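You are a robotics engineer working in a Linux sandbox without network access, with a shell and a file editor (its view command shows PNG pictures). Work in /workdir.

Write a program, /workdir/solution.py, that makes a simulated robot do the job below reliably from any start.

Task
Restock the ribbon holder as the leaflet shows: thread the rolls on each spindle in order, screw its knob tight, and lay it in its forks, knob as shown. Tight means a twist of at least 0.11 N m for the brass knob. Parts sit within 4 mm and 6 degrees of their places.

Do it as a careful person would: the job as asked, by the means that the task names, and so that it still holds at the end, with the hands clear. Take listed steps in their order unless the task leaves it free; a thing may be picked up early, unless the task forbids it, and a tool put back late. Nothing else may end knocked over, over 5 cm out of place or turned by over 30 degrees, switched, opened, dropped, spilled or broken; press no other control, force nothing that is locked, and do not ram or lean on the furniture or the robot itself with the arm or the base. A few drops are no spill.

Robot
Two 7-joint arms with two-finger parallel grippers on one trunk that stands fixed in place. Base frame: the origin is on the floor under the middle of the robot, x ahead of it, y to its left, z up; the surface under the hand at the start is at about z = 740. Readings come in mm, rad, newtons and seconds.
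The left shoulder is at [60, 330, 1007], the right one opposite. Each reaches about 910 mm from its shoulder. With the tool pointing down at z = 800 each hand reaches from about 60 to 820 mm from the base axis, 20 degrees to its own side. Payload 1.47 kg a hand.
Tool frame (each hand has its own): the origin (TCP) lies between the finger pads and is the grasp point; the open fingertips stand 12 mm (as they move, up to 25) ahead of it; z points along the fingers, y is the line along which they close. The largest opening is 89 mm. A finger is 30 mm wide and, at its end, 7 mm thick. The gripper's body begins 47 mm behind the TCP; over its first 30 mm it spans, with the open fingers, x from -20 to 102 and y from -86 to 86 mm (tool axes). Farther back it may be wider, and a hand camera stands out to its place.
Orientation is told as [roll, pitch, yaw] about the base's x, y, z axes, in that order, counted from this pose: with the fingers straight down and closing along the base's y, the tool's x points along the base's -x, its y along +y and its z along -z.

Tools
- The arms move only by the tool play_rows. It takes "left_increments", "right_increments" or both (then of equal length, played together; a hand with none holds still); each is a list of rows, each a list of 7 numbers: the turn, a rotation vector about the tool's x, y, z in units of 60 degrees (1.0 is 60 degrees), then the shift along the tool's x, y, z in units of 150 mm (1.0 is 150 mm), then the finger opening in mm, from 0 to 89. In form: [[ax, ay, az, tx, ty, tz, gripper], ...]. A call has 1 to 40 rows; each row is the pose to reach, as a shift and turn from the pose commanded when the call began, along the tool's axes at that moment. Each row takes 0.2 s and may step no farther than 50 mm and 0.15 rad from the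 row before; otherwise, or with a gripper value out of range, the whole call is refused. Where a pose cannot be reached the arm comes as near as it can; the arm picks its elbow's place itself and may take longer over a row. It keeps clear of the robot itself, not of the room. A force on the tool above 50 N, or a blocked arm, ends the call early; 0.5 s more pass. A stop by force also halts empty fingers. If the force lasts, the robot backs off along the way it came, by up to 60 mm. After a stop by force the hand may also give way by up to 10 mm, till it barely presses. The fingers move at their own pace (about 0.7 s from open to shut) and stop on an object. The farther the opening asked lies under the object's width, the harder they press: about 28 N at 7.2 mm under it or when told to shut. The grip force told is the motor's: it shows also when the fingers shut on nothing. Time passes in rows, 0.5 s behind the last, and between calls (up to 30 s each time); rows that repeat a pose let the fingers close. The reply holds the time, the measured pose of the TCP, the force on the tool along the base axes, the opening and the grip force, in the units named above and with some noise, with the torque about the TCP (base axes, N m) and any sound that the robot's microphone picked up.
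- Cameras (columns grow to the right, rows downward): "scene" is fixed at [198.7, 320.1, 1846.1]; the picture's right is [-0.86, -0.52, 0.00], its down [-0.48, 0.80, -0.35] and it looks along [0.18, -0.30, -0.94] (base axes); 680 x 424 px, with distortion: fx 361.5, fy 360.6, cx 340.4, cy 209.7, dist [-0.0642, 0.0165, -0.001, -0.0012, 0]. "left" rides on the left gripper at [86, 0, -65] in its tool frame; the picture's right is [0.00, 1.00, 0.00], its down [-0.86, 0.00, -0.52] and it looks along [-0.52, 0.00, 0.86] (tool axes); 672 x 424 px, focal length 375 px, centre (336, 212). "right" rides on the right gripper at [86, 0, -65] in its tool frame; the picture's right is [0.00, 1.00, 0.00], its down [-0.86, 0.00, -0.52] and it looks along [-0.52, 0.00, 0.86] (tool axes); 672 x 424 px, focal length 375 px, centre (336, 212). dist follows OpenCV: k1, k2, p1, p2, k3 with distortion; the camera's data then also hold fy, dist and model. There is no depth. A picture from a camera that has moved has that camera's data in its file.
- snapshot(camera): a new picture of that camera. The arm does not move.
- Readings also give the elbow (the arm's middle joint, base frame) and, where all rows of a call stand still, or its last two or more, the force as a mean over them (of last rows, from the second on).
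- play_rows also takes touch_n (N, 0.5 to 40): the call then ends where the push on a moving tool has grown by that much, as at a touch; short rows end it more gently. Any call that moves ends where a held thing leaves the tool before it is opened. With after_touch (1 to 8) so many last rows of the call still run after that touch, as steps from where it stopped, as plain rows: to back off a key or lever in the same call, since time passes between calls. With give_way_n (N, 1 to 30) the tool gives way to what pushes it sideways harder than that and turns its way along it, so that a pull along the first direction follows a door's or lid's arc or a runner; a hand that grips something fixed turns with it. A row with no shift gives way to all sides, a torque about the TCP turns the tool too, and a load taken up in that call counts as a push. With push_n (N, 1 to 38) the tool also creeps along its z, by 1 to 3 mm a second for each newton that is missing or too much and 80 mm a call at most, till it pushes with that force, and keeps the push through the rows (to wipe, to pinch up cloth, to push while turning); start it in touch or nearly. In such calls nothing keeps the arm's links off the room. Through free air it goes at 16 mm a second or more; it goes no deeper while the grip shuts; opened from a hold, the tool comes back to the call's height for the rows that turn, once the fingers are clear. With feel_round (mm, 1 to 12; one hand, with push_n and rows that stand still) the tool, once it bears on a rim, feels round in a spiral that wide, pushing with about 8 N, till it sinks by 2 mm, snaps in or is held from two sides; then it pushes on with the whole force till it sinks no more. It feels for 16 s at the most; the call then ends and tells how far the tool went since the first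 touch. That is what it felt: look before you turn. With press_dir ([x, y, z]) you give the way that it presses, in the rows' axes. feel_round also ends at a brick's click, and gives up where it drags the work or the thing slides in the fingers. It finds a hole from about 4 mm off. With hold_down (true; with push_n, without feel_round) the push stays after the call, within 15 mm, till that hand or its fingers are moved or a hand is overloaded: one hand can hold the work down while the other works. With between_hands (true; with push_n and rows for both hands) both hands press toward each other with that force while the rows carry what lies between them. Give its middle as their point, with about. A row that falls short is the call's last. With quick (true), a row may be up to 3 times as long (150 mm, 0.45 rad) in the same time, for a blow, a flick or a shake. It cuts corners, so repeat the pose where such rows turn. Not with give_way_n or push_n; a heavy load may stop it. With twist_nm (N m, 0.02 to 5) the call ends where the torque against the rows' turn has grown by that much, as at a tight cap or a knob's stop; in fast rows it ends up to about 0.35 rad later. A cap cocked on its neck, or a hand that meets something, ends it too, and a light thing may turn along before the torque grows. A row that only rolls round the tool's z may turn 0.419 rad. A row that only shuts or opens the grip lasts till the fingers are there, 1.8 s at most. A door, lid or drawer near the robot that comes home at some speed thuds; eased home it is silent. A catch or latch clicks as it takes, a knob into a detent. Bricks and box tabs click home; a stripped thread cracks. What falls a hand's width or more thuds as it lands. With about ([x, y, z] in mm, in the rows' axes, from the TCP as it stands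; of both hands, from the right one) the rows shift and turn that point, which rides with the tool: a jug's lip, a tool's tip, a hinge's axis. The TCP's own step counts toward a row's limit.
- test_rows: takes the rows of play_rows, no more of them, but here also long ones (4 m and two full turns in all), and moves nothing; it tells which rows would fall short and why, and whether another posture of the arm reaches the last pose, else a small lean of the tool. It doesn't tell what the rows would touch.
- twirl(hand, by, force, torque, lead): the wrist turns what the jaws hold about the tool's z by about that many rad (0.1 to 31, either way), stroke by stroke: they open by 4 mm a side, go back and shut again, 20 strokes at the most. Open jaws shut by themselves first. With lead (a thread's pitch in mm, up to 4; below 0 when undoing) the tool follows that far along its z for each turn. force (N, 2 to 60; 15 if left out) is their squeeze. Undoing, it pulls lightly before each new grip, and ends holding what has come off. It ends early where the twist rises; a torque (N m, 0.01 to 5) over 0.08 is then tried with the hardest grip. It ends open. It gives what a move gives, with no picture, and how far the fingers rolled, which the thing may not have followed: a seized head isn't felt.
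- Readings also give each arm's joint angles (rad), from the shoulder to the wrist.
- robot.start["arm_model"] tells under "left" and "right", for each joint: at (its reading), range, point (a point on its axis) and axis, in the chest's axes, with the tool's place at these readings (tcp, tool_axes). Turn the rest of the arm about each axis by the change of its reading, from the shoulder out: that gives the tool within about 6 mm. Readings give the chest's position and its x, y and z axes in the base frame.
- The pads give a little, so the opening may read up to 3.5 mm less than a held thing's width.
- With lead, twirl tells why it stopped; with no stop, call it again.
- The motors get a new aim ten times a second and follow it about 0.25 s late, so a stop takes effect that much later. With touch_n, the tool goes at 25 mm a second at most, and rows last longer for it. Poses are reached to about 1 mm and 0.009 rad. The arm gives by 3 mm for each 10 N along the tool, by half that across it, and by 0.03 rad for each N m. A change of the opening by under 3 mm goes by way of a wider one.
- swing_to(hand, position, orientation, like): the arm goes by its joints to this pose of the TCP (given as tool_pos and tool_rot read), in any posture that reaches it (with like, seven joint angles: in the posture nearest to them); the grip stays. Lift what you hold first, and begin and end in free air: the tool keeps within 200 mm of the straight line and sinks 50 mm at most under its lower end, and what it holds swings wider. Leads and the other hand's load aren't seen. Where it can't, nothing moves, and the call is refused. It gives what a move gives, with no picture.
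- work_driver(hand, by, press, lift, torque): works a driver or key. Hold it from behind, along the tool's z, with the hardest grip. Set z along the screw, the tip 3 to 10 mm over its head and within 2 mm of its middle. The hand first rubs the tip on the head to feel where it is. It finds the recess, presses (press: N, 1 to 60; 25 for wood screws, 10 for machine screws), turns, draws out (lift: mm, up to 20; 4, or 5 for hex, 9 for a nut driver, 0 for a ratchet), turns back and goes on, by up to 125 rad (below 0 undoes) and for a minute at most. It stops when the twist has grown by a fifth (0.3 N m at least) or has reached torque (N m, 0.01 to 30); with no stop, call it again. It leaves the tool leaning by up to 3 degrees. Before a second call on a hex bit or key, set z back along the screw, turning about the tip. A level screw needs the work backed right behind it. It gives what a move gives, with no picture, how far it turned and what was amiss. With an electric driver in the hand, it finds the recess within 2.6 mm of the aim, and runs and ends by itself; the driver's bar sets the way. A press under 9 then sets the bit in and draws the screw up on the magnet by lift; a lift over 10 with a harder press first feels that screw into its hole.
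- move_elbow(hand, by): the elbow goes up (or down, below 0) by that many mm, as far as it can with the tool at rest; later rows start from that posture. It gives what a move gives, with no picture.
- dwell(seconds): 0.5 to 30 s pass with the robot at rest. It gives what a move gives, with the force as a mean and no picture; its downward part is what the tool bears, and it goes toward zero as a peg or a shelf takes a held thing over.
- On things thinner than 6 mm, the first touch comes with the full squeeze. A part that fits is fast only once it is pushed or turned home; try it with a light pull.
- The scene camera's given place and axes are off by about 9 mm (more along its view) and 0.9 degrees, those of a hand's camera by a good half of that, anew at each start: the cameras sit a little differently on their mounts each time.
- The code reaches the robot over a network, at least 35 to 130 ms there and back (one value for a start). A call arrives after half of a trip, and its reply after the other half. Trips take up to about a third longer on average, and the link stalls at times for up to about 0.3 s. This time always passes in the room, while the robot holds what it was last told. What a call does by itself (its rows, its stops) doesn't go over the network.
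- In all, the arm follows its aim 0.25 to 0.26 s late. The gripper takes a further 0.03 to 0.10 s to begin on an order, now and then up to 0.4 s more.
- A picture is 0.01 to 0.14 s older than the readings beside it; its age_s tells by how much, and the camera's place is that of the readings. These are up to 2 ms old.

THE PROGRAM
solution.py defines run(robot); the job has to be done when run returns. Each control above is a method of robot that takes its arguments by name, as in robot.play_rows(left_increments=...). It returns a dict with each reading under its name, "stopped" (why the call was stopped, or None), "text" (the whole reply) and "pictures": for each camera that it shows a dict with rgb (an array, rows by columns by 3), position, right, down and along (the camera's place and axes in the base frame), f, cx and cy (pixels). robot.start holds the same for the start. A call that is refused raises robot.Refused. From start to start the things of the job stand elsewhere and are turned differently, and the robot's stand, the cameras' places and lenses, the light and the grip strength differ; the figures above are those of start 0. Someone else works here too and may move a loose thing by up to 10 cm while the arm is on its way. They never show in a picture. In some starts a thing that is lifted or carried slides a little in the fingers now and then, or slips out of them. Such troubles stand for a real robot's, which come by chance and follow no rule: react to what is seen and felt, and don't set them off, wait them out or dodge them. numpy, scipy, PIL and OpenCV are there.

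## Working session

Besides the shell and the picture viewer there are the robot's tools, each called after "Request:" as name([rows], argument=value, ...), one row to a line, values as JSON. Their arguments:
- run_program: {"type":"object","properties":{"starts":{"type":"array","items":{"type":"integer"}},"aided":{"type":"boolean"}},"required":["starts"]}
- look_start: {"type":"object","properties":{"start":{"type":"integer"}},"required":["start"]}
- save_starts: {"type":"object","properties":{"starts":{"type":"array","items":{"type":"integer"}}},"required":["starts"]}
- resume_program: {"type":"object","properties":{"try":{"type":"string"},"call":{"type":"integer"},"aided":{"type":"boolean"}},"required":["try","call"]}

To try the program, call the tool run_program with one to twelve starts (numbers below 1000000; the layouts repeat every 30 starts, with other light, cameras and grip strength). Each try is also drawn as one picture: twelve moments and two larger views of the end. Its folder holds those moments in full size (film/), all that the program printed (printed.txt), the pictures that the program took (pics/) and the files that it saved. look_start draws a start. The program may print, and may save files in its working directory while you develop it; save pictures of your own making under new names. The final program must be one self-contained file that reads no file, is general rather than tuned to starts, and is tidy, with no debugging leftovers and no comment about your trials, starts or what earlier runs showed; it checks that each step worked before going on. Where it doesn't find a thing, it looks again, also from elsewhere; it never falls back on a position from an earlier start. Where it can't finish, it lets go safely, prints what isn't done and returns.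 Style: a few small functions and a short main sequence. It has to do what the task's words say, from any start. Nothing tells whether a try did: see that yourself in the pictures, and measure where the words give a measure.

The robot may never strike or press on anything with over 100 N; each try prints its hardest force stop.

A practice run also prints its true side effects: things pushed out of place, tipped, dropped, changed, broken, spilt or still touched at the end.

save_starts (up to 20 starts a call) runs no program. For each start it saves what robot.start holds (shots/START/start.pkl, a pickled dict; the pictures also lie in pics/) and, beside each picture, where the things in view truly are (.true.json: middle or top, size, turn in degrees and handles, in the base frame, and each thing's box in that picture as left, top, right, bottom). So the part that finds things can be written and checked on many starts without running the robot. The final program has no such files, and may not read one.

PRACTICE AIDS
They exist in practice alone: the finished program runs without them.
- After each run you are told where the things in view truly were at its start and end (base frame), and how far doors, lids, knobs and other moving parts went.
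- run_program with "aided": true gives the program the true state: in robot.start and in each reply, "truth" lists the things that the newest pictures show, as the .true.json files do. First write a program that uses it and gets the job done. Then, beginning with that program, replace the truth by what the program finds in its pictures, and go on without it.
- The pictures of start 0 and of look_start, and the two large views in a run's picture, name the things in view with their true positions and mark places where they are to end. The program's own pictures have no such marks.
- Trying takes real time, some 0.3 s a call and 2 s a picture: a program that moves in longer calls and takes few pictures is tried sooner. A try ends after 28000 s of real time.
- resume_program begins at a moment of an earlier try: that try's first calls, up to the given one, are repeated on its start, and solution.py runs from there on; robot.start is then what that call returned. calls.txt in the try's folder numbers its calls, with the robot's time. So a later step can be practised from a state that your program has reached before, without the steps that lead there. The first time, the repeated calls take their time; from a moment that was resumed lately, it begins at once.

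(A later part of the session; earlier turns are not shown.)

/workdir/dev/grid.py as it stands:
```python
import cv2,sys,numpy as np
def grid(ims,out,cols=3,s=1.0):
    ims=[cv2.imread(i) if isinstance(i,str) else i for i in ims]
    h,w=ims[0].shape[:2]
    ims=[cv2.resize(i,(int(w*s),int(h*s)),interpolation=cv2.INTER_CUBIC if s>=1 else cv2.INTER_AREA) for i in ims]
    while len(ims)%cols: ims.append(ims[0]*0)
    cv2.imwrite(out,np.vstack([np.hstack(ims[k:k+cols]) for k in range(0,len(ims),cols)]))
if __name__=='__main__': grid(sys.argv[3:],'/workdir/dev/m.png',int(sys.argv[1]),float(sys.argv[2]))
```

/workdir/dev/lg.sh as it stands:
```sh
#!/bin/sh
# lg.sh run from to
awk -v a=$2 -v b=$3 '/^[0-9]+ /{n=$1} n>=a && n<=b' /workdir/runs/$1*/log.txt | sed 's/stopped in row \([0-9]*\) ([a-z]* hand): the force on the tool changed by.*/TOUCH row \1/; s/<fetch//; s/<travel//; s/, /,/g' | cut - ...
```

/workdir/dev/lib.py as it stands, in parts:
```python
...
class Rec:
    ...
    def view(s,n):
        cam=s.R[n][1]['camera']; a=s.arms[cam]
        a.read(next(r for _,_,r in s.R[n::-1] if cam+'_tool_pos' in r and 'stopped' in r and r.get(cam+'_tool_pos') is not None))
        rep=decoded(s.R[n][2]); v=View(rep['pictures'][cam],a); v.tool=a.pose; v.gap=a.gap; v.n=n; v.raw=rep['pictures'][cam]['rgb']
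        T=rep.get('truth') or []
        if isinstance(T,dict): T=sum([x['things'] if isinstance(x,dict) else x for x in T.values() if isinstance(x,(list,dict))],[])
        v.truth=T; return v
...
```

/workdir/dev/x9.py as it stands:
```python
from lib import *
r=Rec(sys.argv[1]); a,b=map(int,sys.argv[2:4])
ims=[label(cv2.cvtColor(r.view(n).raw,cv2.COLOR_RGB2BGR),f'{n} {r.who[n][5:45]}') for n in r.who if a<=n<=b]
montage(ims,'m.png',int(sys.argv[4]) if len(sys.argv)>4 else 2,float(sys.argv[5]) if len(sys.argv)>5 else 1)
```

Request:
run_program(starts=[90,91,92,93,94,101,103,105,108,110,95,116], aided=true)

```text
start 90: the program ran to its end; ended at 1048 s after 364 calls; force stops 0; side effects: none; picture: runs/027_start90/film.png
truly, at the start (base frame, mm): silver spindle middle [420.0, 174.0, 831.0], turned -72.0 degrees; narrow ribbon roll middle [409.0, 483.0, 750.0], turned -150.0 degrees; narrow ribbon roll middle [562.0, 467.0, 750.0], turned 133.0 degrees; narrow ribbon roll middle [349.0, 281.0, 750.0], turned -5.0 degrees; narrow ribbon roll middle [654.0, 210.0, 750.0], turned 17.0 degrees; narrow ribbon roll middle [313.0, 397.0, 750.0], turned 120.0 degrees; narrow ribbon roll middle [513.0, 248.0, 750.0], turned 142.0 degrees; narrow ribbon roll middle [442.0, 337.0, 750.0], turned -154.0 degrees; silver spindle middle [317.0, 51.0, 831.0], turned -171.0 degrees; wide ribbon roll middle [437.0, -389.0, 754.0], turned -125.0 degrees; wide ribbon roll middle [376.0, -279.0, 754.0], turned 11.0 degrees; wide ribbon roll middle [654.0, -141.0, 754.0], turned -142.0 degrees; wide ribbon roll middle [674.0, -291.0, 754.0], turned -149.0 degrees; wide ribbon roll middle [386.0, -164.0, 754.0], turned 8.0 degrees; brass knob middle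 [463.0, -140.0, 756.0], turned 121.0 degrees; brass knob middle [499.0, -291.0, 756.0], turned 2.0 degrees
truly, at the end (base frame, mm): silver spindle middle [529.0, 29.0, 798.0], turned 0.0 degrees; narrow ribbon roll middle [530.0, 82.0, 796.0], turned 180.0 degrees; narrow ribbon roll middle [530.0, 63.0, 796.0], turned 0.0 degrees; narrow ribbon roll middle [530.0, 43.0, 796.0], turned 0.0 degrees; narrow ribbon roll middle [530.0, 23.0, 796.0], turned 0.0 degrees; narrow ribbon roll middle [529.0, 4.0, 796.0], turned -180.0 degrees; narrow ribbon roll middle [529.0, -16.0, 796.0], turned -180.0 degrees; narrow ribbon roll middle [529.0, -36.0, 796.0], turned 180.0 degrees; silver spindle middle [611.0, 31.0, 838.0], turned 0.0 degrees; wide ribbon roll middle [610.0, 80.0, 836.0], turned -180.0 degrees; wide ribbon roll middle [610.0, 52.0, 836.0], turned 0.0 degrees; wide ribbon roll middle [611.0, 24.0, 836.0], turned -179.0 degrees; wide ribbon roll middle [611.0, -4.0, 836.0], turned -179.0 degrees; wide ribbon roll middle [611.0, -32.0, 836.0], turned -1.0 degrees; brass knob middle [529.0, -68.0, 798.0], turned 180.0 degrees; brass knob middle [611.0, -67.0, 838.0], turned 0.0 degrees
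end 364 1047.5

start 91: the program ran to its end; ended at 1099 s after 366 calls; force stops 0; side effects: none; picture: runs/027_start91/film.png
truly, at the start (base frame, mm): silver spindle middle [528.0, -222.0, 831.0], turned 88.0 degrees; narrow ribbon roll middle [433.0, 311.0, 750.0], turned 118.0 degrees; narrow ribbon roll middle [536.0, 208.0, 750.0], turned -15.0 degrees; narrow ribbon roll middle [682.0, 200.0, 750.0], turned -27.0 degrees; narrow ribbon roll middle [432.0, 195.0, 750.0], turned 91.0 degrees; narrow ribbon roll middle [680.0, 318.0, 750.0], turned 56.0 degrees; narrow ribbon roll middle [406.0, 111.0, 750.0], turned 86.0 degrees; narrow ribbon roll middle [579.0, 304.0, 750.0], turned 176.0 degrees; silver spindle middle [488.0, -148.0, 831.0], turned 20.0 degrees; wide ribbon roll middle [495.0, -328.0, 754.0], turned 42.0 degrees; wide ribbon roll middle [647.0, -174.0, 754.0], turned 62.0 degrees; wide ribbon roll middle [403.0, -221.0, 754.0], turned 132.0 degrees; wide ribbon roll middle [361.0, -41.0, 754.0], turned 3.0 degrees; wide ribbon roll middle [664.0, -333.0, 754.0], turned -36.0 degrees; brass knob middle [338.0, 167.0, 756.0], turned 48.0 degrees; brass knob middle [422.0, -133.0, 756.0], turned 39.0 degrees
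truly, at the end (base frame, mm): silver spindle middle [659.0, 32.0, 838.0], turned 0.0 degrees; narrow ribbon roll middle [581.0, 82.0, 796.0], turned 0.0 degrees; narrow ribbon roll middle [581.0, 62.0, 796.0], turned 0.0 degrees; narrow ribbon roll middle [581.0, 41.0, 796.0], turned 0.0 degrees; narrow ribbon roll middle [581.0, 22.0, 796.0], turned 180.0 degrees; narrow ribbon roll middle [581.0, 2.0, 796.0], turned 0.0 degrees; narrow ribbon roll middle [581.0, -17.0, 796.0], turned -180.0 degrees; narrow ribbon roll middle [581.0, -37.0, 796.0], turned 180.0 degrees; silver spindle middle [581.0, 28.0, 798.0], turned 0.0 degrees; wide ribbon roll middle [659.0, 82.0, 836.0], turned 0.0 degrees; wide ribbon roll middle [659.0, 54.0, 836.0], turned 0.0 degrees; wide ribbon roll middle [659.0, 26.0, 836.0], turned 0.0 degrees; wide ribbon roll middle [659.0, -2.0, 836.0], turned 0.0 degrees; wide ribbon roll middle [659.0, -30.0, 836.0], turned 180.0 degrees; brass knob middle [581.0, -69.0, 798.0], turned 0.0 degrees; brass knob middle [659.0, -65.0, 838.0], turned 0.0 degrees
end 366 1099.0

start 92: the program ran to its end; ended at 942 s after 332 calls; force stops 0; side effects: none; picture: runs/027_start92/film.png
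truly, at the start (base frame, mm): silver spindle middle [679.0, 425.0, 831.0], turned 24.0 degrees; narrow ribbon roll middle [577.0, 355.0, 750.0], turned -41.0 degrees; narrow ribbon roll middle [693.0, 513.0, 750.0], turned 121.0 degrees; narrow ribbon roll middle [538.0, 487.0, 750.0], turned 6.0 degrees; narrow ribbon roll middle [433.0, 269.0, 750.0], turned -94.0 degrees; narrow ribbon roll middle [545.0, 585.0, 750.0], turned -58.0 degrees; narrow ribbon roll middle [448.0, 583.0, 750.0], turned -112.0 degrees; narrow ribbon roll middle [410.0, 356.0, 750.0], turned 70.0 degrees; silver spindle middle [420.0, 176.0, 831.0], turned 143.0 degrees; wide ribbon roll middle [485.0, -61.0, 754.0], turned 123.0 degrees; wide ribbon roll middle [570.0, -61.0, 754.0], turned -90.0 degrees; wide ribbon roll middle [677.0, -74.0, 754.0], turned 69.0 degrees; wide ribbon roll middle [547.0, -290.0, 754.0], turned 125.0 degrees; wide ribbon roll middle [441.0, -184.0, 754.0], turned 50.0 degrees; brass knob middle [676.0, 304.0, 756.0], turned 66.0 degrees; brass knob middle [401.0, -50.0, 756.0], turned 155.0 degrees
truly, at the end (base frame, mm): silver spindle middle [710.0, 130.0, 838.0], turned 0.0 degrees; narrow ribbon roll middle [631.0, 182.0, 796.0], turned 180.0 degrees; narrow ribbon roll middle [631.0, 163.0, 796.0], turned 0.0 degrees; narrow ribbon roll middle [631.0, 143.0, 796.0], turned -180.0 degrees; narrow ribbon roll middle [631.0, 123.0, 796.0], turned 1.0 degrees; narrow ribbon roll middle [631.0, 104.0, 796.0], turned -180.0 degrees; narrow ribbon roll middle [631.0, 84.0, 796.0], turned -180.0 degrees; narrow ribbon roll middle [631.0, 64.0, 796.0], turned -180.0 degrees; silver spindle middle [631.0, 129.0, 798.0], turned 180.0 degrees; wide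 ribbon roll middle [711.0, 179.0, 836.0], turned 0.0 degrees; wide ribbon roll middle [711.0, 151.0, 836.0], turned -180.0 degrees; wide ribbon roll middle [711.0, 123.0, 836.0], turned 0.0 degrees; wide ribbon roll middle [711.0, 95.0, 836.0], turned 0.0 degrees; wide ribbon roll middle [711.0, 67.0, 836.0], turned 0.0 degrees; brass knob middle [631.0, 32.0, 798.0], turned 0.0 degrees; brass knob middle [711.0, 33.0, 838.0], turned 0.0 degrees
end 332 941.8

start 93: the program ran to its end; ended at 1049 s after 371 calls; force stops 0; side effects: none; picture: runs/027_start93/film.png
truly, at the start (base frame, mm): silver spindle middle [801.0, -91.0, 831.0], turned 124.0 degrees; narrow ribbon roll middle [475.0, 154.0, 750.0], turned -78.0 degrees; narrow ribbon roll middle [492.0, 336.0, 750.0], turned -84.0 degrees; narrow ribbon roll middle [598.0, 321.0, 750.0], turned 102.0 degrees; narrow ribbon roll middle [480.0, 245.0, 750.0], turned -103.0 degrees; narrow ribbon roll middle [701.0, 338.0, 750.0], turned 60.0 degrees; narrow ribbon roll middle [649.0, 224.0, 750.0], turned -75.0 degrees; narrow ribbon roll middle [735.0, 439.0, 750.0], turned -84.0 degrees; silver spindle middle [439.0, -226.0, 831.0], turned -82.0 degrees; wide ribbon roll middle [665.0, -322.0, 754.0], turned -150.0 degrees; wide ribbon roll middle [476.0, -27.0, 754.0], turned 39.0 degrees; wide ribbon roll middle [524.0, -373.0, 754.0], turned -81.0 degrees; wide ribbon roll middle [537.0, -236.0, 754.0], turned 5.0 degrees; wide ribbon roll middle [734.0, -210.0, 754.0], turned 146.0 degrees; brass knob middle [588.0, 480.0, 756.0], turned -16.0 degrees; brass knob middle [577.0, -119.0, 756.0], turned -174.0 degrees
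truly, at the end (base frame, mm): silver spindle middle [681.0, 77.0, 798.0], turned -180.0 degrees; narrow ribbon roll middle [681.0, 131.0, 796.0], turned 180.0 degrees; narrow ribbon roll middle [681.0, 111.0, 796.0], turned 180.0 degrees; narrow ribbon roll middle [681.0, 92.0, 796.0], turned 0.0 degrees; narrow ribbon roll middle [681.0, 72.0, 796.0], turned 0.0 degrees; narrow ribbon roll middle [681.0, 52.0, 796.0], turned 0.0 degrees; narrow ribbon roll middle [681.0, 33.0, 796.0], turned 3.0 degrees; narrow ribbon roll middle [682.0, 13.0, 796.0], turned 180.0 degrees; silver spindle middle [761.0, 77.0, 838.0], turned 0.0 degrees; wide ribbon roll middle [761.0, 127.0, 836.0], turned -180.0 degrees; wide ribbon roll middle [761.0, 99.0, 836.0], turned 0.0 degrees; wide ribbon roll middle [761.0, 71.0, 836.0], turned -180.0 degrees; wide ribbon roll middle [761.0, 43.0, 836.0], turned 0.0 degrees; wide ribbon roll middle [761.0, 14.0, 836.0], turned 0.0 degrees; brass knob middle [761.0, -20.0, 838.0], turned 180.0 degrees; brass knob middle [681.0, -20.0, 798.0], turned -180.0 degrees
end 371 1048.5

start 94: the program ran to its end; ended at 1075 s after 421 calls; force stops 0; side effects: none; picture: runs/027_start94/film.png
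truly, at the start (base frame, mm): silver spindle middle [694.0, 263.0, 831.0], turned 86.0 degrees; narrow ribbon roll middle [875.0, 429.0, 750.0], turned 165.0 degrees; narrow ribbon roll middle [594.0, 323.0, 750.0], turned -140.0 degrees; narrow ribbon roll middle [763.0, 286.0, 750.0], turned -2.0 degrees; narrow ribbon roll middle [572.0, 484.0, 750.0], turned 43.0 degrees; narrow ribbon roll middle [782.0, 400.0, 750.0], turned 42.0 degrees; narrow ribbon roll middle [519.0, 91.0, 750.0], turned 180.0 degrees; narrow ribbon roll middle [681.0, 353.0, 750.0], turned 63.0 degrees; silver spindle middle [582.0, -251.0, 831.0], turned 20.0 degrees; wide ribbon roll middle [668.0, -354.0, 754.0], turned 142.0 degrees; wide ribbon roll middle [754.0, -226.0, 754.0], turned 96.0 degrees; wide ribbon roll middle [701.0, -145.0, 754.0], turned -8.0 degrees; wide ribbon roll middle [618.0, -125.0, 754.0], turned -11.0 degrees; wide ribbon roll middle [514.0, -67.0, 754.0], turned 109.0 degrees; brass knob middle [669.0, 202.0, 756.0], turned -157.0 degrees; brass knob middle [668.0, 91.0, 756.0], turned 66.0 degrees
truly, at the end (base frame, mm): silver spindle middle [730.0, 78.0, 798.0], turned 0.0 degrees; narrow ribbon roll middle [730.0, 132.0, 796.0], turned 180.0 degrees; narrow ribbon roll middle [730.0, 112.0, 796.0], turned 180.0 degrees; narrow ribbon roll middle [730.0, 92.0, 796.0], turned 0.0 degrees; narrow ribbon roll middle [730.0, 73.0, 796.0], turned 0.0 degrees; narrow ribbon roll middle [730.0, 53.0, 796.0], turned 0.0 degrees; narrow ribbon roll middle [730.0, 33.0, 796.0], turned 180.0 degrees; narrow ribbon roll middle [730.0, 14.0, 796.0], turned 0.0 degrees; silver spindle middle [811.0, 77.0, 838.0], turned 0.0 degrees; wide ribbon roll middle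 [811.0, 127.0, 836.0], turned -180.0 degrees; wide ribbon roll middle [812.0, 99.0, 836.0], turned 0.0 degrees; wide ribbon roll middle [811.0, 71.0, 836.0], turned 0.0 degrees; wide ribbon roll middle [812.0, 42.0, 836.0], turned 180.0 degrees; wide ribbon roll middle [812.0, 13.0, 836.0], turned 0.0 degrees; brass knob middle [730.0, -19.0, 798.0], turned 180.0 degrees; brass knob middle [811.0, -20.0, 838.0], turned 180.0 degrees
end 421 1075.0

start 101: the program ran to its end; ended at 982 s after 339 calls; force stops 0; side effects: none; picture: runs/027_start101/film.png
truly, at the start (base frame, mm): silver spindle middle [663.0, -147.0, 831.0], turned 62.0 degrees; narrow ribbon roll middle [600.0, 326.0, 750.0], turned 11.0 degrees; narrow ribbon roll middle [497.0, 244.0, 750.0], turned -54.0 degrees; narrow ribbon roll middle [483.0, 453.0, 750.0], turned -167.0 degrees; narrow ribbon roll middle [594.0, 233.0, 750.0], turned 105.0 degrees; narrow ribbon roll middle [805.0, 204.0, 750.0], turned -88.0 degrees; narrow ribbon roll middle [418.0, 81.0, 750.0], turned -26.0 degrees; narrow ribbon roll middle [686.0, 239.0, 750.0], turned -2.0 degrees; silver spindle middle [520.0, -35.0, 835.0], turned -90.0 degrees; wide ribbon roll middle [568.0, -278.0, 754.0], turned -89.0 degrees; wide ribbon roll middle [450.0, -141.0, 754.0], turned -94.0 degrees; wide ribbon roll middle [516.0, -368.0, 754.0], turned -22.0 degrees; wide ribbon roll middle [423.0, -47.0, 754.0], turned 22.0 degrees; wide ribbon roll middle [575.0, -156.0, 754.0], turned -83.0 degrees; brass knob middle [580.0, -53.0, 756.0], turned -66.0 degrees; brass knob middle [384.0, -136.0, 756.0], turned -100.0 degrees
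truly, at the end (base frame, mm): silver spindle middle [631.0, 28.0, 798.0], turned -1.0 degrees; narrow ribbon roll middle [631.0, 82.0, 796.0], turned 0.0 degrees; narrow ribbon roll middle [631.0, 62.0, 796.0], turned 0.0 degrees; narrow ribbon roll middle [630.0, 43.0, 796.0], turned 180.0 degrees; narrow ribbon roll middle [631.0, 23.0, 796.0], turned -1.0 degrees; narrow ribbon roll middle [630.0, 3.0, 796.0], turned 180.0 degrees; narrow ribbon roll middle [630.0, -16.0, 796.0], turned 0.0 degrees; narrow ribbon roll middle [630.0, -36.0, 796.0], turned 0.0 degrees; silver spindle middle [711.0, 27.0, 838.0], turned 180.0 degrees; wide ribbon roll middle [711.0, 77.0, 836.0], turned 180.0 degrees; wide ribbon roll middle [711.0, 49.0, 836.0], turned 180.0 degrees; wide ribbon roll middle [711.0, 21.0, 836.0], turned 180.0 degrees; wide ribbon roll middle [711.0, -7.0, 836.0], turned 179.0 degrees; wide ribbon roll middle [711.0, -36.0, 836.0], turned -180.0 degrees; brass knob middle [711.0, -70.0, 838.0], turned 180.0 degrees; brass knob middle [630.0, -69.0, 798.0], turned 180.0 degrees
end 339 982.0

start 103: the program ran to its end; ended at 996 s after 351 calls; force stops 0; side effects: none; picture: runs/027_start103/film.png
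truly, at the start (base frame, mm): silver spindle middle [484.0, 178.0, 831.0], turned 168.0 degrees; narrow ribbon roll middle [583.0, 483.0, 750.0], turned 142.0 degrees; narrow ribbon roll middle [710.0, 400.0, 750.0], turned -95.0 degrees; narrow ribbon roll middle [717.0, 240.0, 750.0], turned 178.0 degrees; narrow ribbon roll middle [510.0, 370.0, 750.0], turned -31.0 degrees; narrow ribbon roll middle [687.0, 312.0, 750.0], turned 0.0 degrees; narrow ribbon roll middle [578.0, 243.0, 750.0], turned -165.0 degrees; narrow ribbon roll middle [471.0, 90.0, 750.0], turned 52.0 degrees; silver spindle middle [570.0, 15.0, 835.0], turned -90.0 degrees; wide ribbon roll middle [708.0, -172.0, 754.0], turned 43.0 degrees; wide ribbon roll middle [483.0, -162.0, 754.0], turned 4.0 degrees; wide ribbon roll middle [726.0, -278.0, 754.0], turned -95.0 degrees; wide ribbon roll middle [591.0, -295.0, 754.0], turned 36.0 degrees; wide ribbon roll middle [583.0, -112.0, 754.0], turned 22.0 degrees; brass knob middle [792.0, 299.0, 756.0], turned -143.0 degrees; brass knob middle [477.0, -67.0, 756.0], turned 24.0 degrees
truly, at the end (base frame, mm): silver spindle middle [681.0, 79.0, 798.0], turned -180.0 degrees; narrow ribbon roll middle [681.0, 132.0, 796.0], turned -180.0 degrees; narrow ribbon roll middle [681.0, 113.0, 796.0], turned 180.0 degrees; narrow ribbon roll middle [681.0, 92.0, 796.0], turned 180.0 degrees; narrow ribbon roll middle [681.0, 73.0, 796.0], turned 0.0 degrees; narrow ribbon roll middle [681.0, 53.0, 796.0], turned 0.0 degrees; narrow ribbon roll middle [681.0, 33.0, 796.0], turned 180.0 degrees; narrow ribbon roll middle [681.0, 14.0, 796.0], turned 0.0 degrees; silver spindle middle [761.0, 80.0, 838.0], turned 180.0 degrees; wide ribbon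 roll middle [761.0, 129.0, 836.0], turned 0.0 degrees; wide ribbon roll middle [761.0, 102.0, 836.0], turned 0.0 degrees; wide ribbon roll middle [761.0, 73.0, 836.0], turned -180.0 degrees; wide ribbon roll middle [761.0, 45.0, 836.0], turned 0.0 degrees; wide ribbon roll middle [761.0, 17.0, 836.0], turned 0.0 degrees; brass knob middle [761.0, -17.0, 838.0], turned -180.0 degrees; brass knob middle [681.0, -19.0, 798.0], turned 0.0 degrees
end 351 996.2

start 105: the program ran to its end; ended at 1079 s after 374 calls; force stops 0; side effects: none; picture: runs/027_start105/film.png
truly, at the start (base frame, mm): silver spindle middle [551.0, 209.0, 831.0], turned -164.0 degrees; narrow ribbon roll middle [631.0, 225.0, 750.0], turned -105.0 degrees; narrow ribbon roll middle [460.0, 435.0, 750.0], turned -99.0 degrees; narrow ribbon roll middle [539.0, 369.0, 750.0], turned 82.0 degrees; narrow ribbon roll middle [620.0, 465.0, 750.0], turned 165.0 degrees; narrow ribbon roll middle [746.0, 446.0, 750.0], turned 148.0 degrees; narrow ribbon roll middle [721.0, 286.0, 750.0], turned 38.0 degrees; narrow ribbon roll middle [458.0, 130.0, 750.0], turned -178.0 degrees; silver spindle middle [536.0, -174.0, 753.0], turned 164.0 degrees; wide ribbon roll middle [473.0, -136.0, 754.0], turned 101.0 degrees; wide ribbon roll middle [528.0, -319.0, 754.0], turned 178.0 degrees; wide ribbon roll middle [818.0, -89.0, 754.0], turned -147.0 degrees; wide ribbon roll middle [590.0, -153.0, 754.0], turned 93.0 degrees; wide ribbon roll middle [716.0, -191.0, 754.0], turned 117.0 degrees; brass knob middle [819.0, 307.0, 756.0], turned -60.0 degrees; brass knob middle [681.0, -277.0, 756.0], turned -108.0 degrees
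truly, at the end (base frame, mm): silver spindle middle [680.0, 79.0, 798.0], turned -180.0 degrees; narrow ribbon roll middle [680.0, 132.0, 796.0], turned -180.0 degrees; narrow ribbon roll middle [680.0, 113.0, 796.0], turned 7.0 degrees; narrow ribbon roll middle [680.0, 93.0, 796.0], turned 0.0 degrees; narrow ribbon roll middle [680.0, 73.0, 796.0], turned -180.0 degrees; narrow ribbon roll middle [680.0, 54.0, 796.0], turned -180.0 degrees; narrow ribbon roll middle [680.0, 34.0, 796.0], turned 0.0 degrees; narrow ribbon roll middle [681.0, 14.0, 796.0], turned -180.0 degrees; silver spindle middle [761.0, 79.0, 838.0], turned 0.0 degrees; wide ribbon roll middle [761.0, 129.0, 836.0], turned 0.0 degrees; wide ribbon roll middle [761.0, 101.0, 836.0], turned -180.0 degrees; wide ribbon roll middle [761.0, 73.0, 836.0], turned -180.0 degrees; wide ribbon roll middle [761.0, 44.0, 836.0], turned 1.0 degrees; wide ribbon roll middle [761.0, 15.0, 836.0], turned 0.0 degrees; brass knob middle [681.0, -19.0, 798.0], turned 0.0 degrees; brass knob middle [761.0, -18.0, 838.0], turned -180.0 degrees
end 374 1079.3

start 108: the program ran to its end; ended at 1032 s after 365 calls; force stops 0; side effects: none; picture: runs/027_start108/film.png
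truly, at the start (base frame, mm): silver spindle middle [657.0, 244.0, 831.0], turned 88.0 degrees; narrow ribbon roll middle [460.0, 521.0, 750.0], turned 27.0 degrees; narrow ribbon roll middle [519.0, 269.0, 750.0], turned -40.0 degrees; narrow ribbon roll middle [616.0, 373.0, 750.0], turned -180.0 degrees; narrow ribbon roll middle [732.0, 210.0, 750.0], turned -38.0 degrees; narrow ribbon roll middle [719.0, 368.0, 750.0], turned 15.0 degrees; narrow ribbon roll middle [488.0, 420.0, 750.0], turned 155.0 degrees; narrow ribbon roll middle [424.0, -34.0, 750.0], turned 102.0 degrees; silver spindle middle [410.0, -174.0, 831.0], turned -68.0 degrees; wide ribbon roll middle [511.0, -226.0, 754.0], turned 44.0 degrees; wide ribbon roll middle [602.0, -448.0, 754.0], turned 104.0 degrees; wide ribbon roll middle [619.0, -179.0, 754.0], turned -170.0 degrees; wide ribbon roll middle [492.0, -131.0, 754.0], turned -10.0 degrees; wide ribbon roll middle [564.0, -316.0, 754.0], turned 91.0 degrees; brass knob middle [579.0, 186.0, 756.0], turned -16.0 degrees; brass knob middle [723.0, -147.0, 756.0], turned -29.0 degrees
truly, at the end (base frame, mm): silver spindle middle [629.0, 26.0, 798.0], turned -173.0 degrees; narrow ribbon roll middle [629.0, 80.0, 796.0], turned 0.0 degrees; narrow ribbon roll middle [629.0, 60.0, 796.0], turned 0.0 degrees; narrow ribbon roll middle [629.0, 40.0, 796.0], turned 180.0 degrees; narrow ribbon roll middle [629.0, 20.0, 796.0], turned 0.0 degrees; narrow ribbon roll middle [629.0, 1.0, 796.0], turned 0.0 degrees; narrow ribbon roll middle [629.0, -19.0, 796.0], turned 180.0 degrees; narrow ribbon roll middle [629.0, -39.0, 796.0], turned -180.0 degrees; silver spindle middle [711.0, 29.0, 838.0], turned -180.0 degrees; wide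 ribbon roll middle [711.0, 78.0, 836.0], turned 180.0 degrees; wide ribbon roll middle [711.0, 50.0, 836.0], turned 0.0 degrees; wide ribbon roll middle [711.0, 22.0, 836.0], turned 0.0 degrees; wide ribbon roll middle [711.0, -6.0, 836.0], turned 180.0 degrees; wide ribbon roll middle [711.0, -34.0, 836.0], turned 0.0 degrees; brass knob middle [629.0, -71.0, 798.0], turned 0.0 degrees; brass knob middle [711.0, -68.0, 838.0], turned 180.0 degrees
end 365 1032.3

start 110: the program ran to its end; ended at 1002 s after 358 calls; force stops 0; side effects: none; picture: runs/027_start110/film.png
truly, at the start (base frame, mm): silver spindle middle [619.0, 230.0, 831.0], turned 179.0 degrees; narrow ribbon roll middle [582.0, 434.0, 750.0], turned 171.0 degrees; narrow ribbon roll middle [555.0, 522.0, 750.0], turned 152.0 degrees; narrow ribbon roll middle [605.0, 306.0, 750.0], turned -89.0 degrees; narrow ribbon roll middle [709.0, 590.0, 750.0], turned -99.0 degrees; narrow ribbon roll middle [713.0, 400.0, 750.0], turned 144.0 degrees; narrow ribbon roll middle [702.0, 306.0, 750.0], turned 24.0 degrees; narrow ribbon roll middle [478.0, 419.0, 750.0], turned 97.0 degrees; silver spindle middle [476.0, 9.0, 831.0], turned 90.0 degrees; wide ribbon roll middle [756.0, -255.0, 754.0], turned -48.0 degrees; wide ribbon roll middle [578.0, -54.0, 754.0], turned -30.0 degrees; wide ribbon roll middle [778.0, -86.0, 754.0], turned 116.0 degrees; wide ribbon roll middle [573.0, -160.0, 754.0], turned -104.0 degrees; wide ribbon roll middle [474.0, -151.0, 754.0], turned 89.0 degrees; brass knob middle [617.0, 127.0, 756.0], turned 33.0 degrees; brass knob middle [570.0, -277.0, 756.0], turned 44.0 degrees
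truly, at the end (base frame, mm): silver spindle middle [681.0, 128.0, 798.0], turned 180.0 degrees; narrow ribbon roll middle [681.0, 182.0, 796.0], turned 180.0 degrees; narrow ribbon roll middle [681.0, 162.0, 796.0], turned 180.0 degrees; narrow ribbon roll middle [681.0, 142.0, 796.0], turned -180.0 degrees; narrow ribbon roll middle [681.0, 122.0, 796.0], turned -180.0 degrees; narrow ribbon roll middle [681.0, 103.0, 796.0], turned -180.0 degrees; narrow ribbon roll middle [682.0, 83.0, 796.0], turned 0.0 degrees; narrow ribbon roll middle [681.0, 63.0, 796.0], turned 180.0 degrees; silver spindle middle [760.0, 128.0, 838.0], turned 0.0 degrees; wide ribbon roll middle [760.0, 178.0, 836.0], turned -180.0 degrees; wide ribbon roll middle [760.0, 150.0, 836.0], turned -180.0 degrees; wide ribbon roll middle [761.0, 122.0, 836.0], turned 0.0 degrees; wide ribbon roll middle [761.0, 94.0, 836.0], turned -180.0 degrees; wide ribbon roll middle [761.0, 66.0, 836.0], turned 0.0 degrees; brass knob middle [681.0, 31.0, 798.0], turned 0.0 degrees; brass knob middle [761.0, 31.0, 838.0], turned 0.0 degrees
end 358 1001.5

start 95: the program ran to its end; ended at 1140 s after 425 calls; force stops 0; side effects: none; picture: runs/027_start95/film.png
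truly, at the start (base frame, mm): silver spindle middle [505.0, 93.0, 831.0], turned -170.0 degrees; narrow ribbon roll middle [385.0, 14.0, 750.0], turned 73.0 degrees; narrow ribbon roll middle [391.0, 343.0, 750.0], turned 106.0 degrees; narrow ribbon roll middle [536.0, 274.0, 750.0], turned 128.0 degrees; narrow ribbon roll middle [508.0, 175.0, 750.0], turned -37.0 degrees; narrow ribbon roll middle [372.0, 218.0, 750.0], turned -147.0 degrees; narrow ribbon roll middle [367.0, 105.0, 750.0], turned 16.0 degrees; narrow ribbon roll middle [666.0, 277.0, 750.0], turned 180.0 degrees; silver spindle middle [377.0, -117.0, 831.0], turned 88.0 degrees; wide ribbon roll middle [414.0, -360.0, 754.0], turned 176.0 degrees; wide ribbon roll middle [461.0, -204.0, 754.0], turned -113.0 degrees; wide ribbon roll middle [673.0, -368.0, 754.0], turned -29.0 degrees; wide ribbon roll middle [625.0, -249.0, 754.0], turned 173.0 degrees; wide ribbon roll middle [513.0, -362.0, 754.0], turned 43.0 degrees; brass knob middle [642.0, 205.0, 756.0], turned -2.0 degrees; brass knob middle [529.0, -104.0, 756.0], turned 59.0 degrees
truly, at the end (base frame, mm): silver spindle middle [580.0, -22.0, 798.0], turned 180.0 degrees; narrow ribbon roll middle [580.0, 32.0, 796.0], turned -180.0 degrees; narrow ribbon roll middle [580.0, 12.0, 796.0], turned 0.0 degrees; narrow ribbon roll middle [580.0, -9.0, 796.0], turned -180.0 degrees; narrow ribbon roll middle [580.0, -29.0, 796.0], turned 0.0 degrees; narrow ribbon roll middle [580.0, -48.0, 796.0], turned 180.0 degrees; narrow ribbon roll middle [580.0, -68.0, 796.0], turned 0.0 degrees; narrow ribbon roll middle [580.0, -87.0, 796.0], turned 180.0 degrees; silver spindle middle [661.0, -23.0, 838.0], turned -180.0 degrees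; wide ribbon roll middle [661.0, 26.0, 836.0], turned 180.0 degrees; wide ribbon roll middle [661.0, -1.0, 836.0], turned 180.0 degrees; wide ribbon roll middle [661.0, -29.0, 836.0], turned 1.0 degrees; wide ribbon roll middle [661.0, -57.0, 836.0], turned -180.0 degrees; wide ribbon roll middle [662.0, -86.0, 836.0], turned 0.0 degrees; brass knob middle [661.0, -120.0, 838.0], turned 0.0 degrees; brass knob middle [580.0, -119.0, 798.0], turned 0.0 degrees
end 425 1139.9

start 116: the program ran to its end; ended at 1060 s after 354 calls; force stops 0; side effects: none; picture: runs/027_start116/film.png
truly, at the start (base frame, mm): silver spindle middle [433.0, 208.0, 833.0], turned 40.0 degrees; narrow ribbon roll middle [335.0, 255.0, 750.0], turned 23.0 degrees; narrow ribbon roll middle [385.0, 539.0, 750.0], turned 141.0 degrees; narrow ribbon roll middle [646.0, 251.0, 750.0], turned 122.0 degrees; narrow ribbon roll middle [633.0, 374.0, 750.0], turned -123.0 degrees; narrow ribbon roll middle [629.0, 478.0, 750.0], turned -22.0 degrees; narrow ribbon roll middle [321.0, 7.0, 750.0], turned 76.0 degrees; narrow ribbon roll middle [392.0, 430.0, 750.0], turned -7.0 degrees; silver spindle middle [539.0, -111.0, 831.0], turned 178.0 degrees; wide ribbon roll middle [323.0, -209.0, 754.0], turned -166.0 degrees; wide ribbon roll middle [444.0, -151.0, 754.0], turned 169.0 degrees; wide ribbon roll middle [574.0, -286.0, 754.0], turned -117.0 degrees; wide ribbon roll middle [296.0, -106.0, 754.0], turned -12.0 degrees; wide ribbon roll middle [382.0, -376.0, 754.0], turned 54.0 degrees; brass knob middle [507.0, 278.0, 756.0], turned -32.0 degrees; brass knob middle [325.0, 109.0, 756.0], turned -118.0 degrees
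truly, at the end (base frame, mm): silver spindle middle [530.0, 78.0, 798.0], turned 0.0 degrees; narrow ribbon roll middle [530.0, 132.0, 796.0], turned 0.0 degrees; narrow ribbon roll middle [530.0, 112.0, 796.0], turned -180.0 degrees; narrow ribbon roll middle [530.0, 92.0, 796.0], turned 0.0 degrees; narrow ribbon roll middle [530.0, 72.0, 796.0], turned 180.0 degrees; narrow ribbon roll middle [530.0, 52.0, 796.0], turned 180.0 degrees; narrow ribbon roll middle [530.0, 33.0, 796.0], turned -180.0 degrees; narrow ribbon roll middle [530.0, 13.0, 796.0], turned 0.0 degrees; silver spindle middle [610.0, 78.0, 838.0], turned 0.0 degrees; wide ribbon roll middle [609.0, 128.0, 836.0], turned -180.0 degrees; wide ribbon roll middle [609.0, 100.0, 836.0], turned -180.0 degrees; wide ribbon roll middle [610.0, 72.0, 836.0], turned -180.0 degrees; wide ribbon roll middle [609.0, 44.0, 836.0], turned 0.0 degrees; wide ribbon roll middle [609.0, 16.0, 836.0], turned 0.0 degrees; brass knob middle [610.0, -19.0, 838.0], turned 180.0 degrees; brass knob middle [530.0, -19.0, 798.0], turned 0.0 degrees
end 354 1060.0
```

```bash
cd /workdir/dev; timeout 550 python3 z3.py 027 | sed 's/steps \[.*\] rel/rel/'; ./lg.sh 027_start91 0 999 150 | grep -A40 "take<lay_spindle" | tail -24 | cut -c1-130
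```

```text
start101 l aim 8.3 rel 7.8 esterr 0.3 pred 7.5 end 8.0  push 5.2
start101 r aim 8.3 rel 8.0 esterr 0.2 pred 7.8 end 7.0  push 3.2
start103 l aim 11.2 rel 10.3 esterr 1.1 pred 9.2 end 9.0  push 7.3
start103 l aim 11.2 rel 10.4 esterr 0.3 pred 10.1 end 10.0  push 3.9
start105 l aim 8.1 rel 8.2 esterr -0.4 pred 8.6 end 9.0  push 6.2
start105 l aim 8.1 rel 8.1 esterr -1.1 pred 9.2 end 9.0  push 4.2
start108 l aim 8.0 rel 7.4 esterr 0.9 pred 6.5 end 6.0  push 6.1
start108 r aim 7.7 rel 7.5 esterr -0.7 pred 8.2 end 9.0  push 3.7
start110 l aim 8.0 rel 8.1 esterr 0.1 pred 8.0 end 8.0  push 6.2
start110 l aim 8.0 rel 8.5 esterr -0.3 pred 8.8 end 8.0  push 4.2
start116 l aim 9.3 rel 8.9 esterr 1.2 pred 7.7 end 8.0  push 6.0
start116 l aim 9.3 rel 8.7 esterr 0.1 pred 8.6 end 8.0  push 5.3
345 t1060 l fly<reach_for<take<lay_spindle 40 [409.4,-45.5,889.9] F [-0.3,0.0,0.6] gap 74.2 q [0.6,0.5,0.7,2.2,-1.7,1.6,2.6] ez 12
346 t1061 l fly<reach_for<take<lay_spindle 2 [410.5,-44.6,854.1] F [-0.8,0.4,-0.3] gap 74.2 q [0.7,0.6,0.6,2.2,-1.8,1.7,2.7] ez 12
347 t1064 l move<reach_for<take<lay_spindle 7 [462.9,-37.2,845.4] F [0.3,0.2,0.8] gap 74.2 q [0.6,0.6,0.6,2.2,-1.9,1.6,2.6] ez 121
348 t1065 l grip<take<lay_spindle 2 [462.8,-37.2,845.8] F [0.4,0.1,-0.3] gap 57.4 q [0.6,0.6,0.6,2.2,-1.9,1.6,2.6] ez 1219 
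349 t1067 l move<take<lay_spindle 5 [463.4,-37.5,870.5] F [-0.2,0.5,-4.4] gap 57.4 q [0.6,0.5,0.6,2.2,-1.9,1.5,2.6] ez 1235 
350 t1074 l fly<lay_spindle 29 [655.5,11.9,872.2] F [0.1,-0.5,-3.8] gap 57.4 q [0.1,0.8,0.7,1.3,-0.9,1.2,-0.5] ez 1173 
351 snapshot look<check_hold<lay_spindle
    best_trace assembly [ 0.9 -1.2  5.2 -0.  -0.   0. ] 0.58 at [656.8 113.7 865.3]
352 t1075 l move<lower_into_forks<lay_spindle 2 [658.2,17.5,873.2] F [-0.4,0.9,-4.1] gap 57.4 q [0.1,0.8,0.7,1.3,-0.9,1.2,-0.6] ez
353 t1076 l move<settle<lower_into_forks<lay_spindle 2 [657.4,18.0,873.7] F [0.1,0.1,-3.6] gap 57.4 q [0.1,0.8,0.7,1.3,-0.9,1.2,-0
354 t1080 l move<lower_into_forks<lay_spindle 22 [656.3,17.4,844.8] F [-0.4,0.5,-0.2] gap 57.4 q [0.1,0.9,0.7,1.4,-0.9,1.1,-0.5] e
355 t1082 l grip<release<lay_spindle 2 [656.4,17.4,843.9] F [0.2,1.0,-0.1] gap 71.7 q [0.1,0.9,0.7,1.4,-0.9,1.1,-0.5] ez 1167 
356 t1083 l move<release<lay_spindle 2 [656.4,17.4,844.0] F [0.7,-0.5,-0.5] gap 71.7 q [0.1,0.9,0.7,1.4,-0.9,1.1,-0.5] ez 1167 
357 t1086 l move<close_gap<lay_spindle 7 [655.9,-37.4,843.4] F [0.3,-0.3,0.6] gap 71.7 q [0.3,1.0,0.7,1.1,-0.9,1.2,-0.5] ez 1136 
358 t1087 l move<settle<close_gap<lay_spindle 2 [656.4,-38.3,844.2] F [0.8,-0.2,0.4] gap 71.7 q [0.3,1.0,0.7,1.1,-0.9,1.2,-0.5] ez
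359 t1088 l grip<close_gap<lay_spindle 2 [656.4,-38.3,844.4] F [-0.2,-0.2,0.2] gap 57.6 q [0.3,1.0,0.7,1.1,-0.9,1.2,-0.5] ez 1136 
360 t1090 l move<close_gap<lay_spindle 4 [656.8,-34.0,844.6] F [-0.2,0.8,0.3] gap 57.6 q [0.3,1.0,0.7,1.1,-0.9,1.2,-0.5] ez 1138 
361 t1091 l grip<close_gap<lay_spindle 2 [657.0,-34.4,845.5] F [0.0,0.1,0.4] gap 71.8 q [0.3,1.0,0.7,1.1,-0.9,1.2,-0.5] ez 1140 
362 t1092 l move<lay_spindle 4 [657.4,-33.5,913.7] F [0.0,0.5,-0.6] gap 71.8 q [0.3,0.9,0.7,1.0,-0.9,1.3,-0.6] ez 1156 
363 t1097 l fly<look_from<look_at<look_round<lies_in_forks<lay_spindle 20 [620.2,18.0,1037.3] F [0.4,-0.8,-0.4] gap 71.8 q [0.0,0.
364 snapshot look<look_from<look_at<look_round<lies_in_forks<lay_spindle
365 t1099 l fly<look_from<look_at<look_round<lies_in_forks<lay_spindle 7 [499.2,18.0,1035.5] F [0.8,0.1,0.4] gap 71.8 q [0.0,-0.1,
366 snapshot look<look_from<look_at<look_round<lies_in_forks<lay_spindle
    locate assembly True (array([658.6, 21.3,833.2]),array([ 0.,-1., 0.]))Traceback (most recent call last):
  File "/workdir/dev/z3.py", line 11, in <module>
    sp=max([t for t in v.truth if 'spindle' in t['name'] and t['centre'][2]>800 and t['tilt']>45],key=lambda t:t['centre'][2])
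ValueError: max() iterable argument is empty
```

```bash
cd /workdir/dev; cat > z6.py <<'E'
from lib import *
import re
C=[]
for d in sorted(sum((glob.glob(f'/workdir/runs/{p}*') for p in sys.argv[1:]),[])):
    try: r=Rec(os.path.basename(d))
    except Exception: continue
    for n,w in r.who.items():
        if 'check_hold<lay' in w:
            v=r.view(n); a=v.arm; line=r.log[[i for i,l in enumerate(r.log) if l.startswith(f'{n} snapshot')][0]+1]
            m=re.search(r'assembly \[(.*?)\] ([\d.]+) at \[(.*)\]',line)
            if not m: continue
            six,share,est=np.array(m.group(1).split(),float),float(m.group(2)),np.array(m.group(3).split(),float)
            sp=[np.array(t['centre'])+(0 if 'spindle' in t['name'] else 97)*Y for t in v.truth if ('spindle' in t['name'] or 'knob' in t['name']) and t['centre'][2]>805 and t['tilt']>45]
            sp=[p for p in sp if abs(p[0]-est[0])<15]
            if not sp: print('none',d,n); continue
            rolls=sorted(t['centre'][1] for t in v.truth if 'roll' in t['name'] and abs(t['centre'][0]-est[0])<15 and t['centre'][2]>805)
            y=np.mean(sp,0)[1]
            print(os.path.basename(d),n,a.side[0],six[:3],share,f'err {est[1]-91.5-y:.1f}',np.array(rolls)-y)
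            v.arm=types.SimpleNamespace(mount=a.mount,table_tint=a.table_tint); v.truth=None
            C.append((os.path.basename(d),n,v.image.astype(np.float16),v.told,a.mount,v.f,v.centre,v.tool,est,six,y))
pickle.dump(C,open('hold_cases.pkl','wb'))
E
timeout 550 python3 z6.py 027 026 | cut -c1-120; python3 x9.py 027_start91 351 351 1 1
```

```text
026_start100 248 l [ 3.  -1.6 -0.1] 0.79 err 1.1 [-71. -51. -32. -12.   8.  34.]
026_start100 375 r [0.9 0.2 0.8] 0.81 err 0.6 [-66. -39. -11.  22.  50.]
026_start102 248 l [2.3 0.5 1. ] 0.88 err 0.4 [-71. -51. -31. -12.   8.  34.  54.]
026_start102 373 l [-1.1  0.7  2.8] 0.73 err -0.1 [-66. -37.  -9.  22.  50.]
026_start104 224 l [1.9 0.6 0.6] 0.79 err 0.9 [-70.5 -51.5 -31.5 -11.5   7.5  34.5  53.5]
026_start104 345 l [-0.6 -0.2  1.4] 0.9 err -0.3 [-67. -39. -11.  21.  49.]
026_start106 237 l [ 0.9 -0.9  0.4] 0.83 err 1.0 [-71. -51. -32. -12.   8.  34.  54.]
026_start106 365 l [ 1.1 -1.2  1. ] 0.79 err 0.3 [-66. -39. -11.  22.  50.]
026_start107 231 l [ 0.4  0.1 -0. ] 0.77 err 1.5 [-71. -51. -31. -12.   8.  34.  54.]
026_start107 367 l [-0.4 -0.5  0.6] 0.79 err 0.9 [-66.5 -38.5 -10.5  21.5  49.5]
026_start108 228 l [ 2.8 -1.4 -0.7] 0.9 err 1.3 [-71. -51. -32. -12.   7.  34.  53.]
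026_start108 358 l [0.5 0.1 1.1] 0.79 err 0.2 [-66. -39. -11.  21.  49.]
026_start109 210 l [ 1.4 -0.3  1.9] 0.83 err 0.0 [-70. -51. -31. -11.   9.  54.]
026_start109 336 r [ 0.7 -0.3  0.3] 0.79 err 1.2 [-67. -39. -11.  22.  50.]
026_start95 260 l [ 2.2 -0.8  0.6] 0.81 err 1.3 [-71. -51. -31. -11.   8.  34.  54.]
026_start95 392 l [ 0.1 -0.   1. ] 0.73 err 0.2 [-67. -39. -11.  17.  49.]
026_start96 223 l [2.7 1.3 1.1] 0.81 err -0.1 [-71. -51. -31. -12.   8.  34.  54.]
026_start96 351 l [-0.   0.4  1.6] 0.77 err -0.1 [-66. -38. -10.  22.  50.]
026_start97 211 l [ 0.3 -1.4 -0.8] 0.79 err 1.7 [-70.5 -51.5 -31.5 -11.5   7.5  34.5  53.5]
026_start97 357 l [ 0.6 -1.3  0.3] 0.79 err 0.8 [-66. -39. -11.  22.  50.]
026_start98 244 l [ 2.4 -0.5  0.7] 0.81 err 0.7 [-70.5 -51.5 -31.5 -11.5   8.5  34.5  53.5]
026_start98 363 r [ 1.2 -0.9  1.7] 0.75 err -0.6 [-67. -39. -11.  22.  50.]
026_start99 235 l [ 4.2 -0.7 -0.3] 0.9 err 1.8 [-71. -51. -31. -11.   8.  34.  54.]
026_start99 377 l [ 1.2 -1.6  0.7] 0.69 err 1.2 [-66. -38. -10.  22.  50.]
027_start101 200 l [ 0.3 -0.2  1. ] 0.88 err 0.3 [-70. -51. -31. -11.   9.  34.  54.]
027_start101 324 r [-0.7 -0.6  1.3] 0.73 err 0.2 [-66. -38. -10.  22.  50.]
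027_start103 193 l [ 2.2 -1.3 -0.4] 0.9 err 1.1 [-70. -51. -31. -11.   8.  34.  54.]
027_start103 338 l [ 3.3 -1.8  0.2] 0.79 err 0.3 [-66. -38. -11.  22.  50.]
027_start105 234 l [0.8 0.2 1.2] 0.81 err -0.4 [-71. -51. -31. -11.   8.  34.  54.]
027_start105 361 l [ 1.3 -1.6  1.5] 0.79 err -1.1 [-67. -39. -11.  22.  50.]
027_start108 221 l [ 2.9 -0.2  0.3] 0.85 err 0.9 [-70. -51. -31. -11.   8.  35.  54.]
027_start108 352 r [ 2.7 -0.3  1.4] 0.75 err -0.7 [-66. -39. -11.  22.  50.]
027_start110 225 l [-0.6 -2.   0.9] 0.79 err 0.1 [-70. -51. -31. -11.  14.  34.  54.]
027_start110 345 l [-0.3  0.8  0.2] 0.79 err -0.3 [-67. -39. -11.  22.  50.]
027_start116 210 l [ 3.8  0.9 -0.5] 0.77 err 1.2 [-70. -51. -31. -11.  15.  34.  54.]
027_start116 334 l [ 1.5  0.8 -0.6] 0.81 err 0.1 [-67. -39. -11.  21.  49.]
027_start90 217 l [-0.5 -0.2  2.2] 0.88 err -1.1 [-71. -51. -31. -11.   8.  34.  54.]
027_start90 349 l [ 0.3 -0.3  3.1] 0.81 err -2.6 [-67. -39. -11.  21.  49.]
027_start91 221 l [ 3.9 -1.  -0.1] 0.81 err 0.5 [-70.5 -51.5 -31.5 -11.5   7.5  34.5  53.5]
027_start91 351 l [ 0.9 -1.2  5.2] 0.58 err -4.8 [-67. -39. -11.  22.  50.]
027_start92 207 l [ 3.2 -2.   0.1] 0.77 err 0.9 [-70. -51. -31. -11.  15.  34.]
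027_start92 318 l [ 0.2 -1.8  0.2] 0.77 err -0.1 [-67. -39. -11.  22.  49.]
027_start93 239 l [ 0.7 -0.5  0.6] 0.79 err -0.4 [-71. -51. -32. -12.   8.  34.  53.]
027_start93 357 l [0.6 0.1 2.4] 0.73 err -1.2 [-66. -38. -10.  22.  49.]
027_start94 243 l [ 0.9 -0.4  1.2] 0.67 err -0.8 [-71. -52. -31. -12.   8.  34.  53.]
027_start94 402 l [-0.1 -0.4  0.5] 0.73 err -0.2 [-67. -39. -11.  22.  50.]
027_start95 247 l [0.5 0.9 0.7] 0.79 err -0.1 [-71. -51. -32. -12.   8.  34.  54.]
027_start95 408 l [ 2.  -0.9  0.6] 0.83 err 0.0 [-67. -39. -11.  49.]
```

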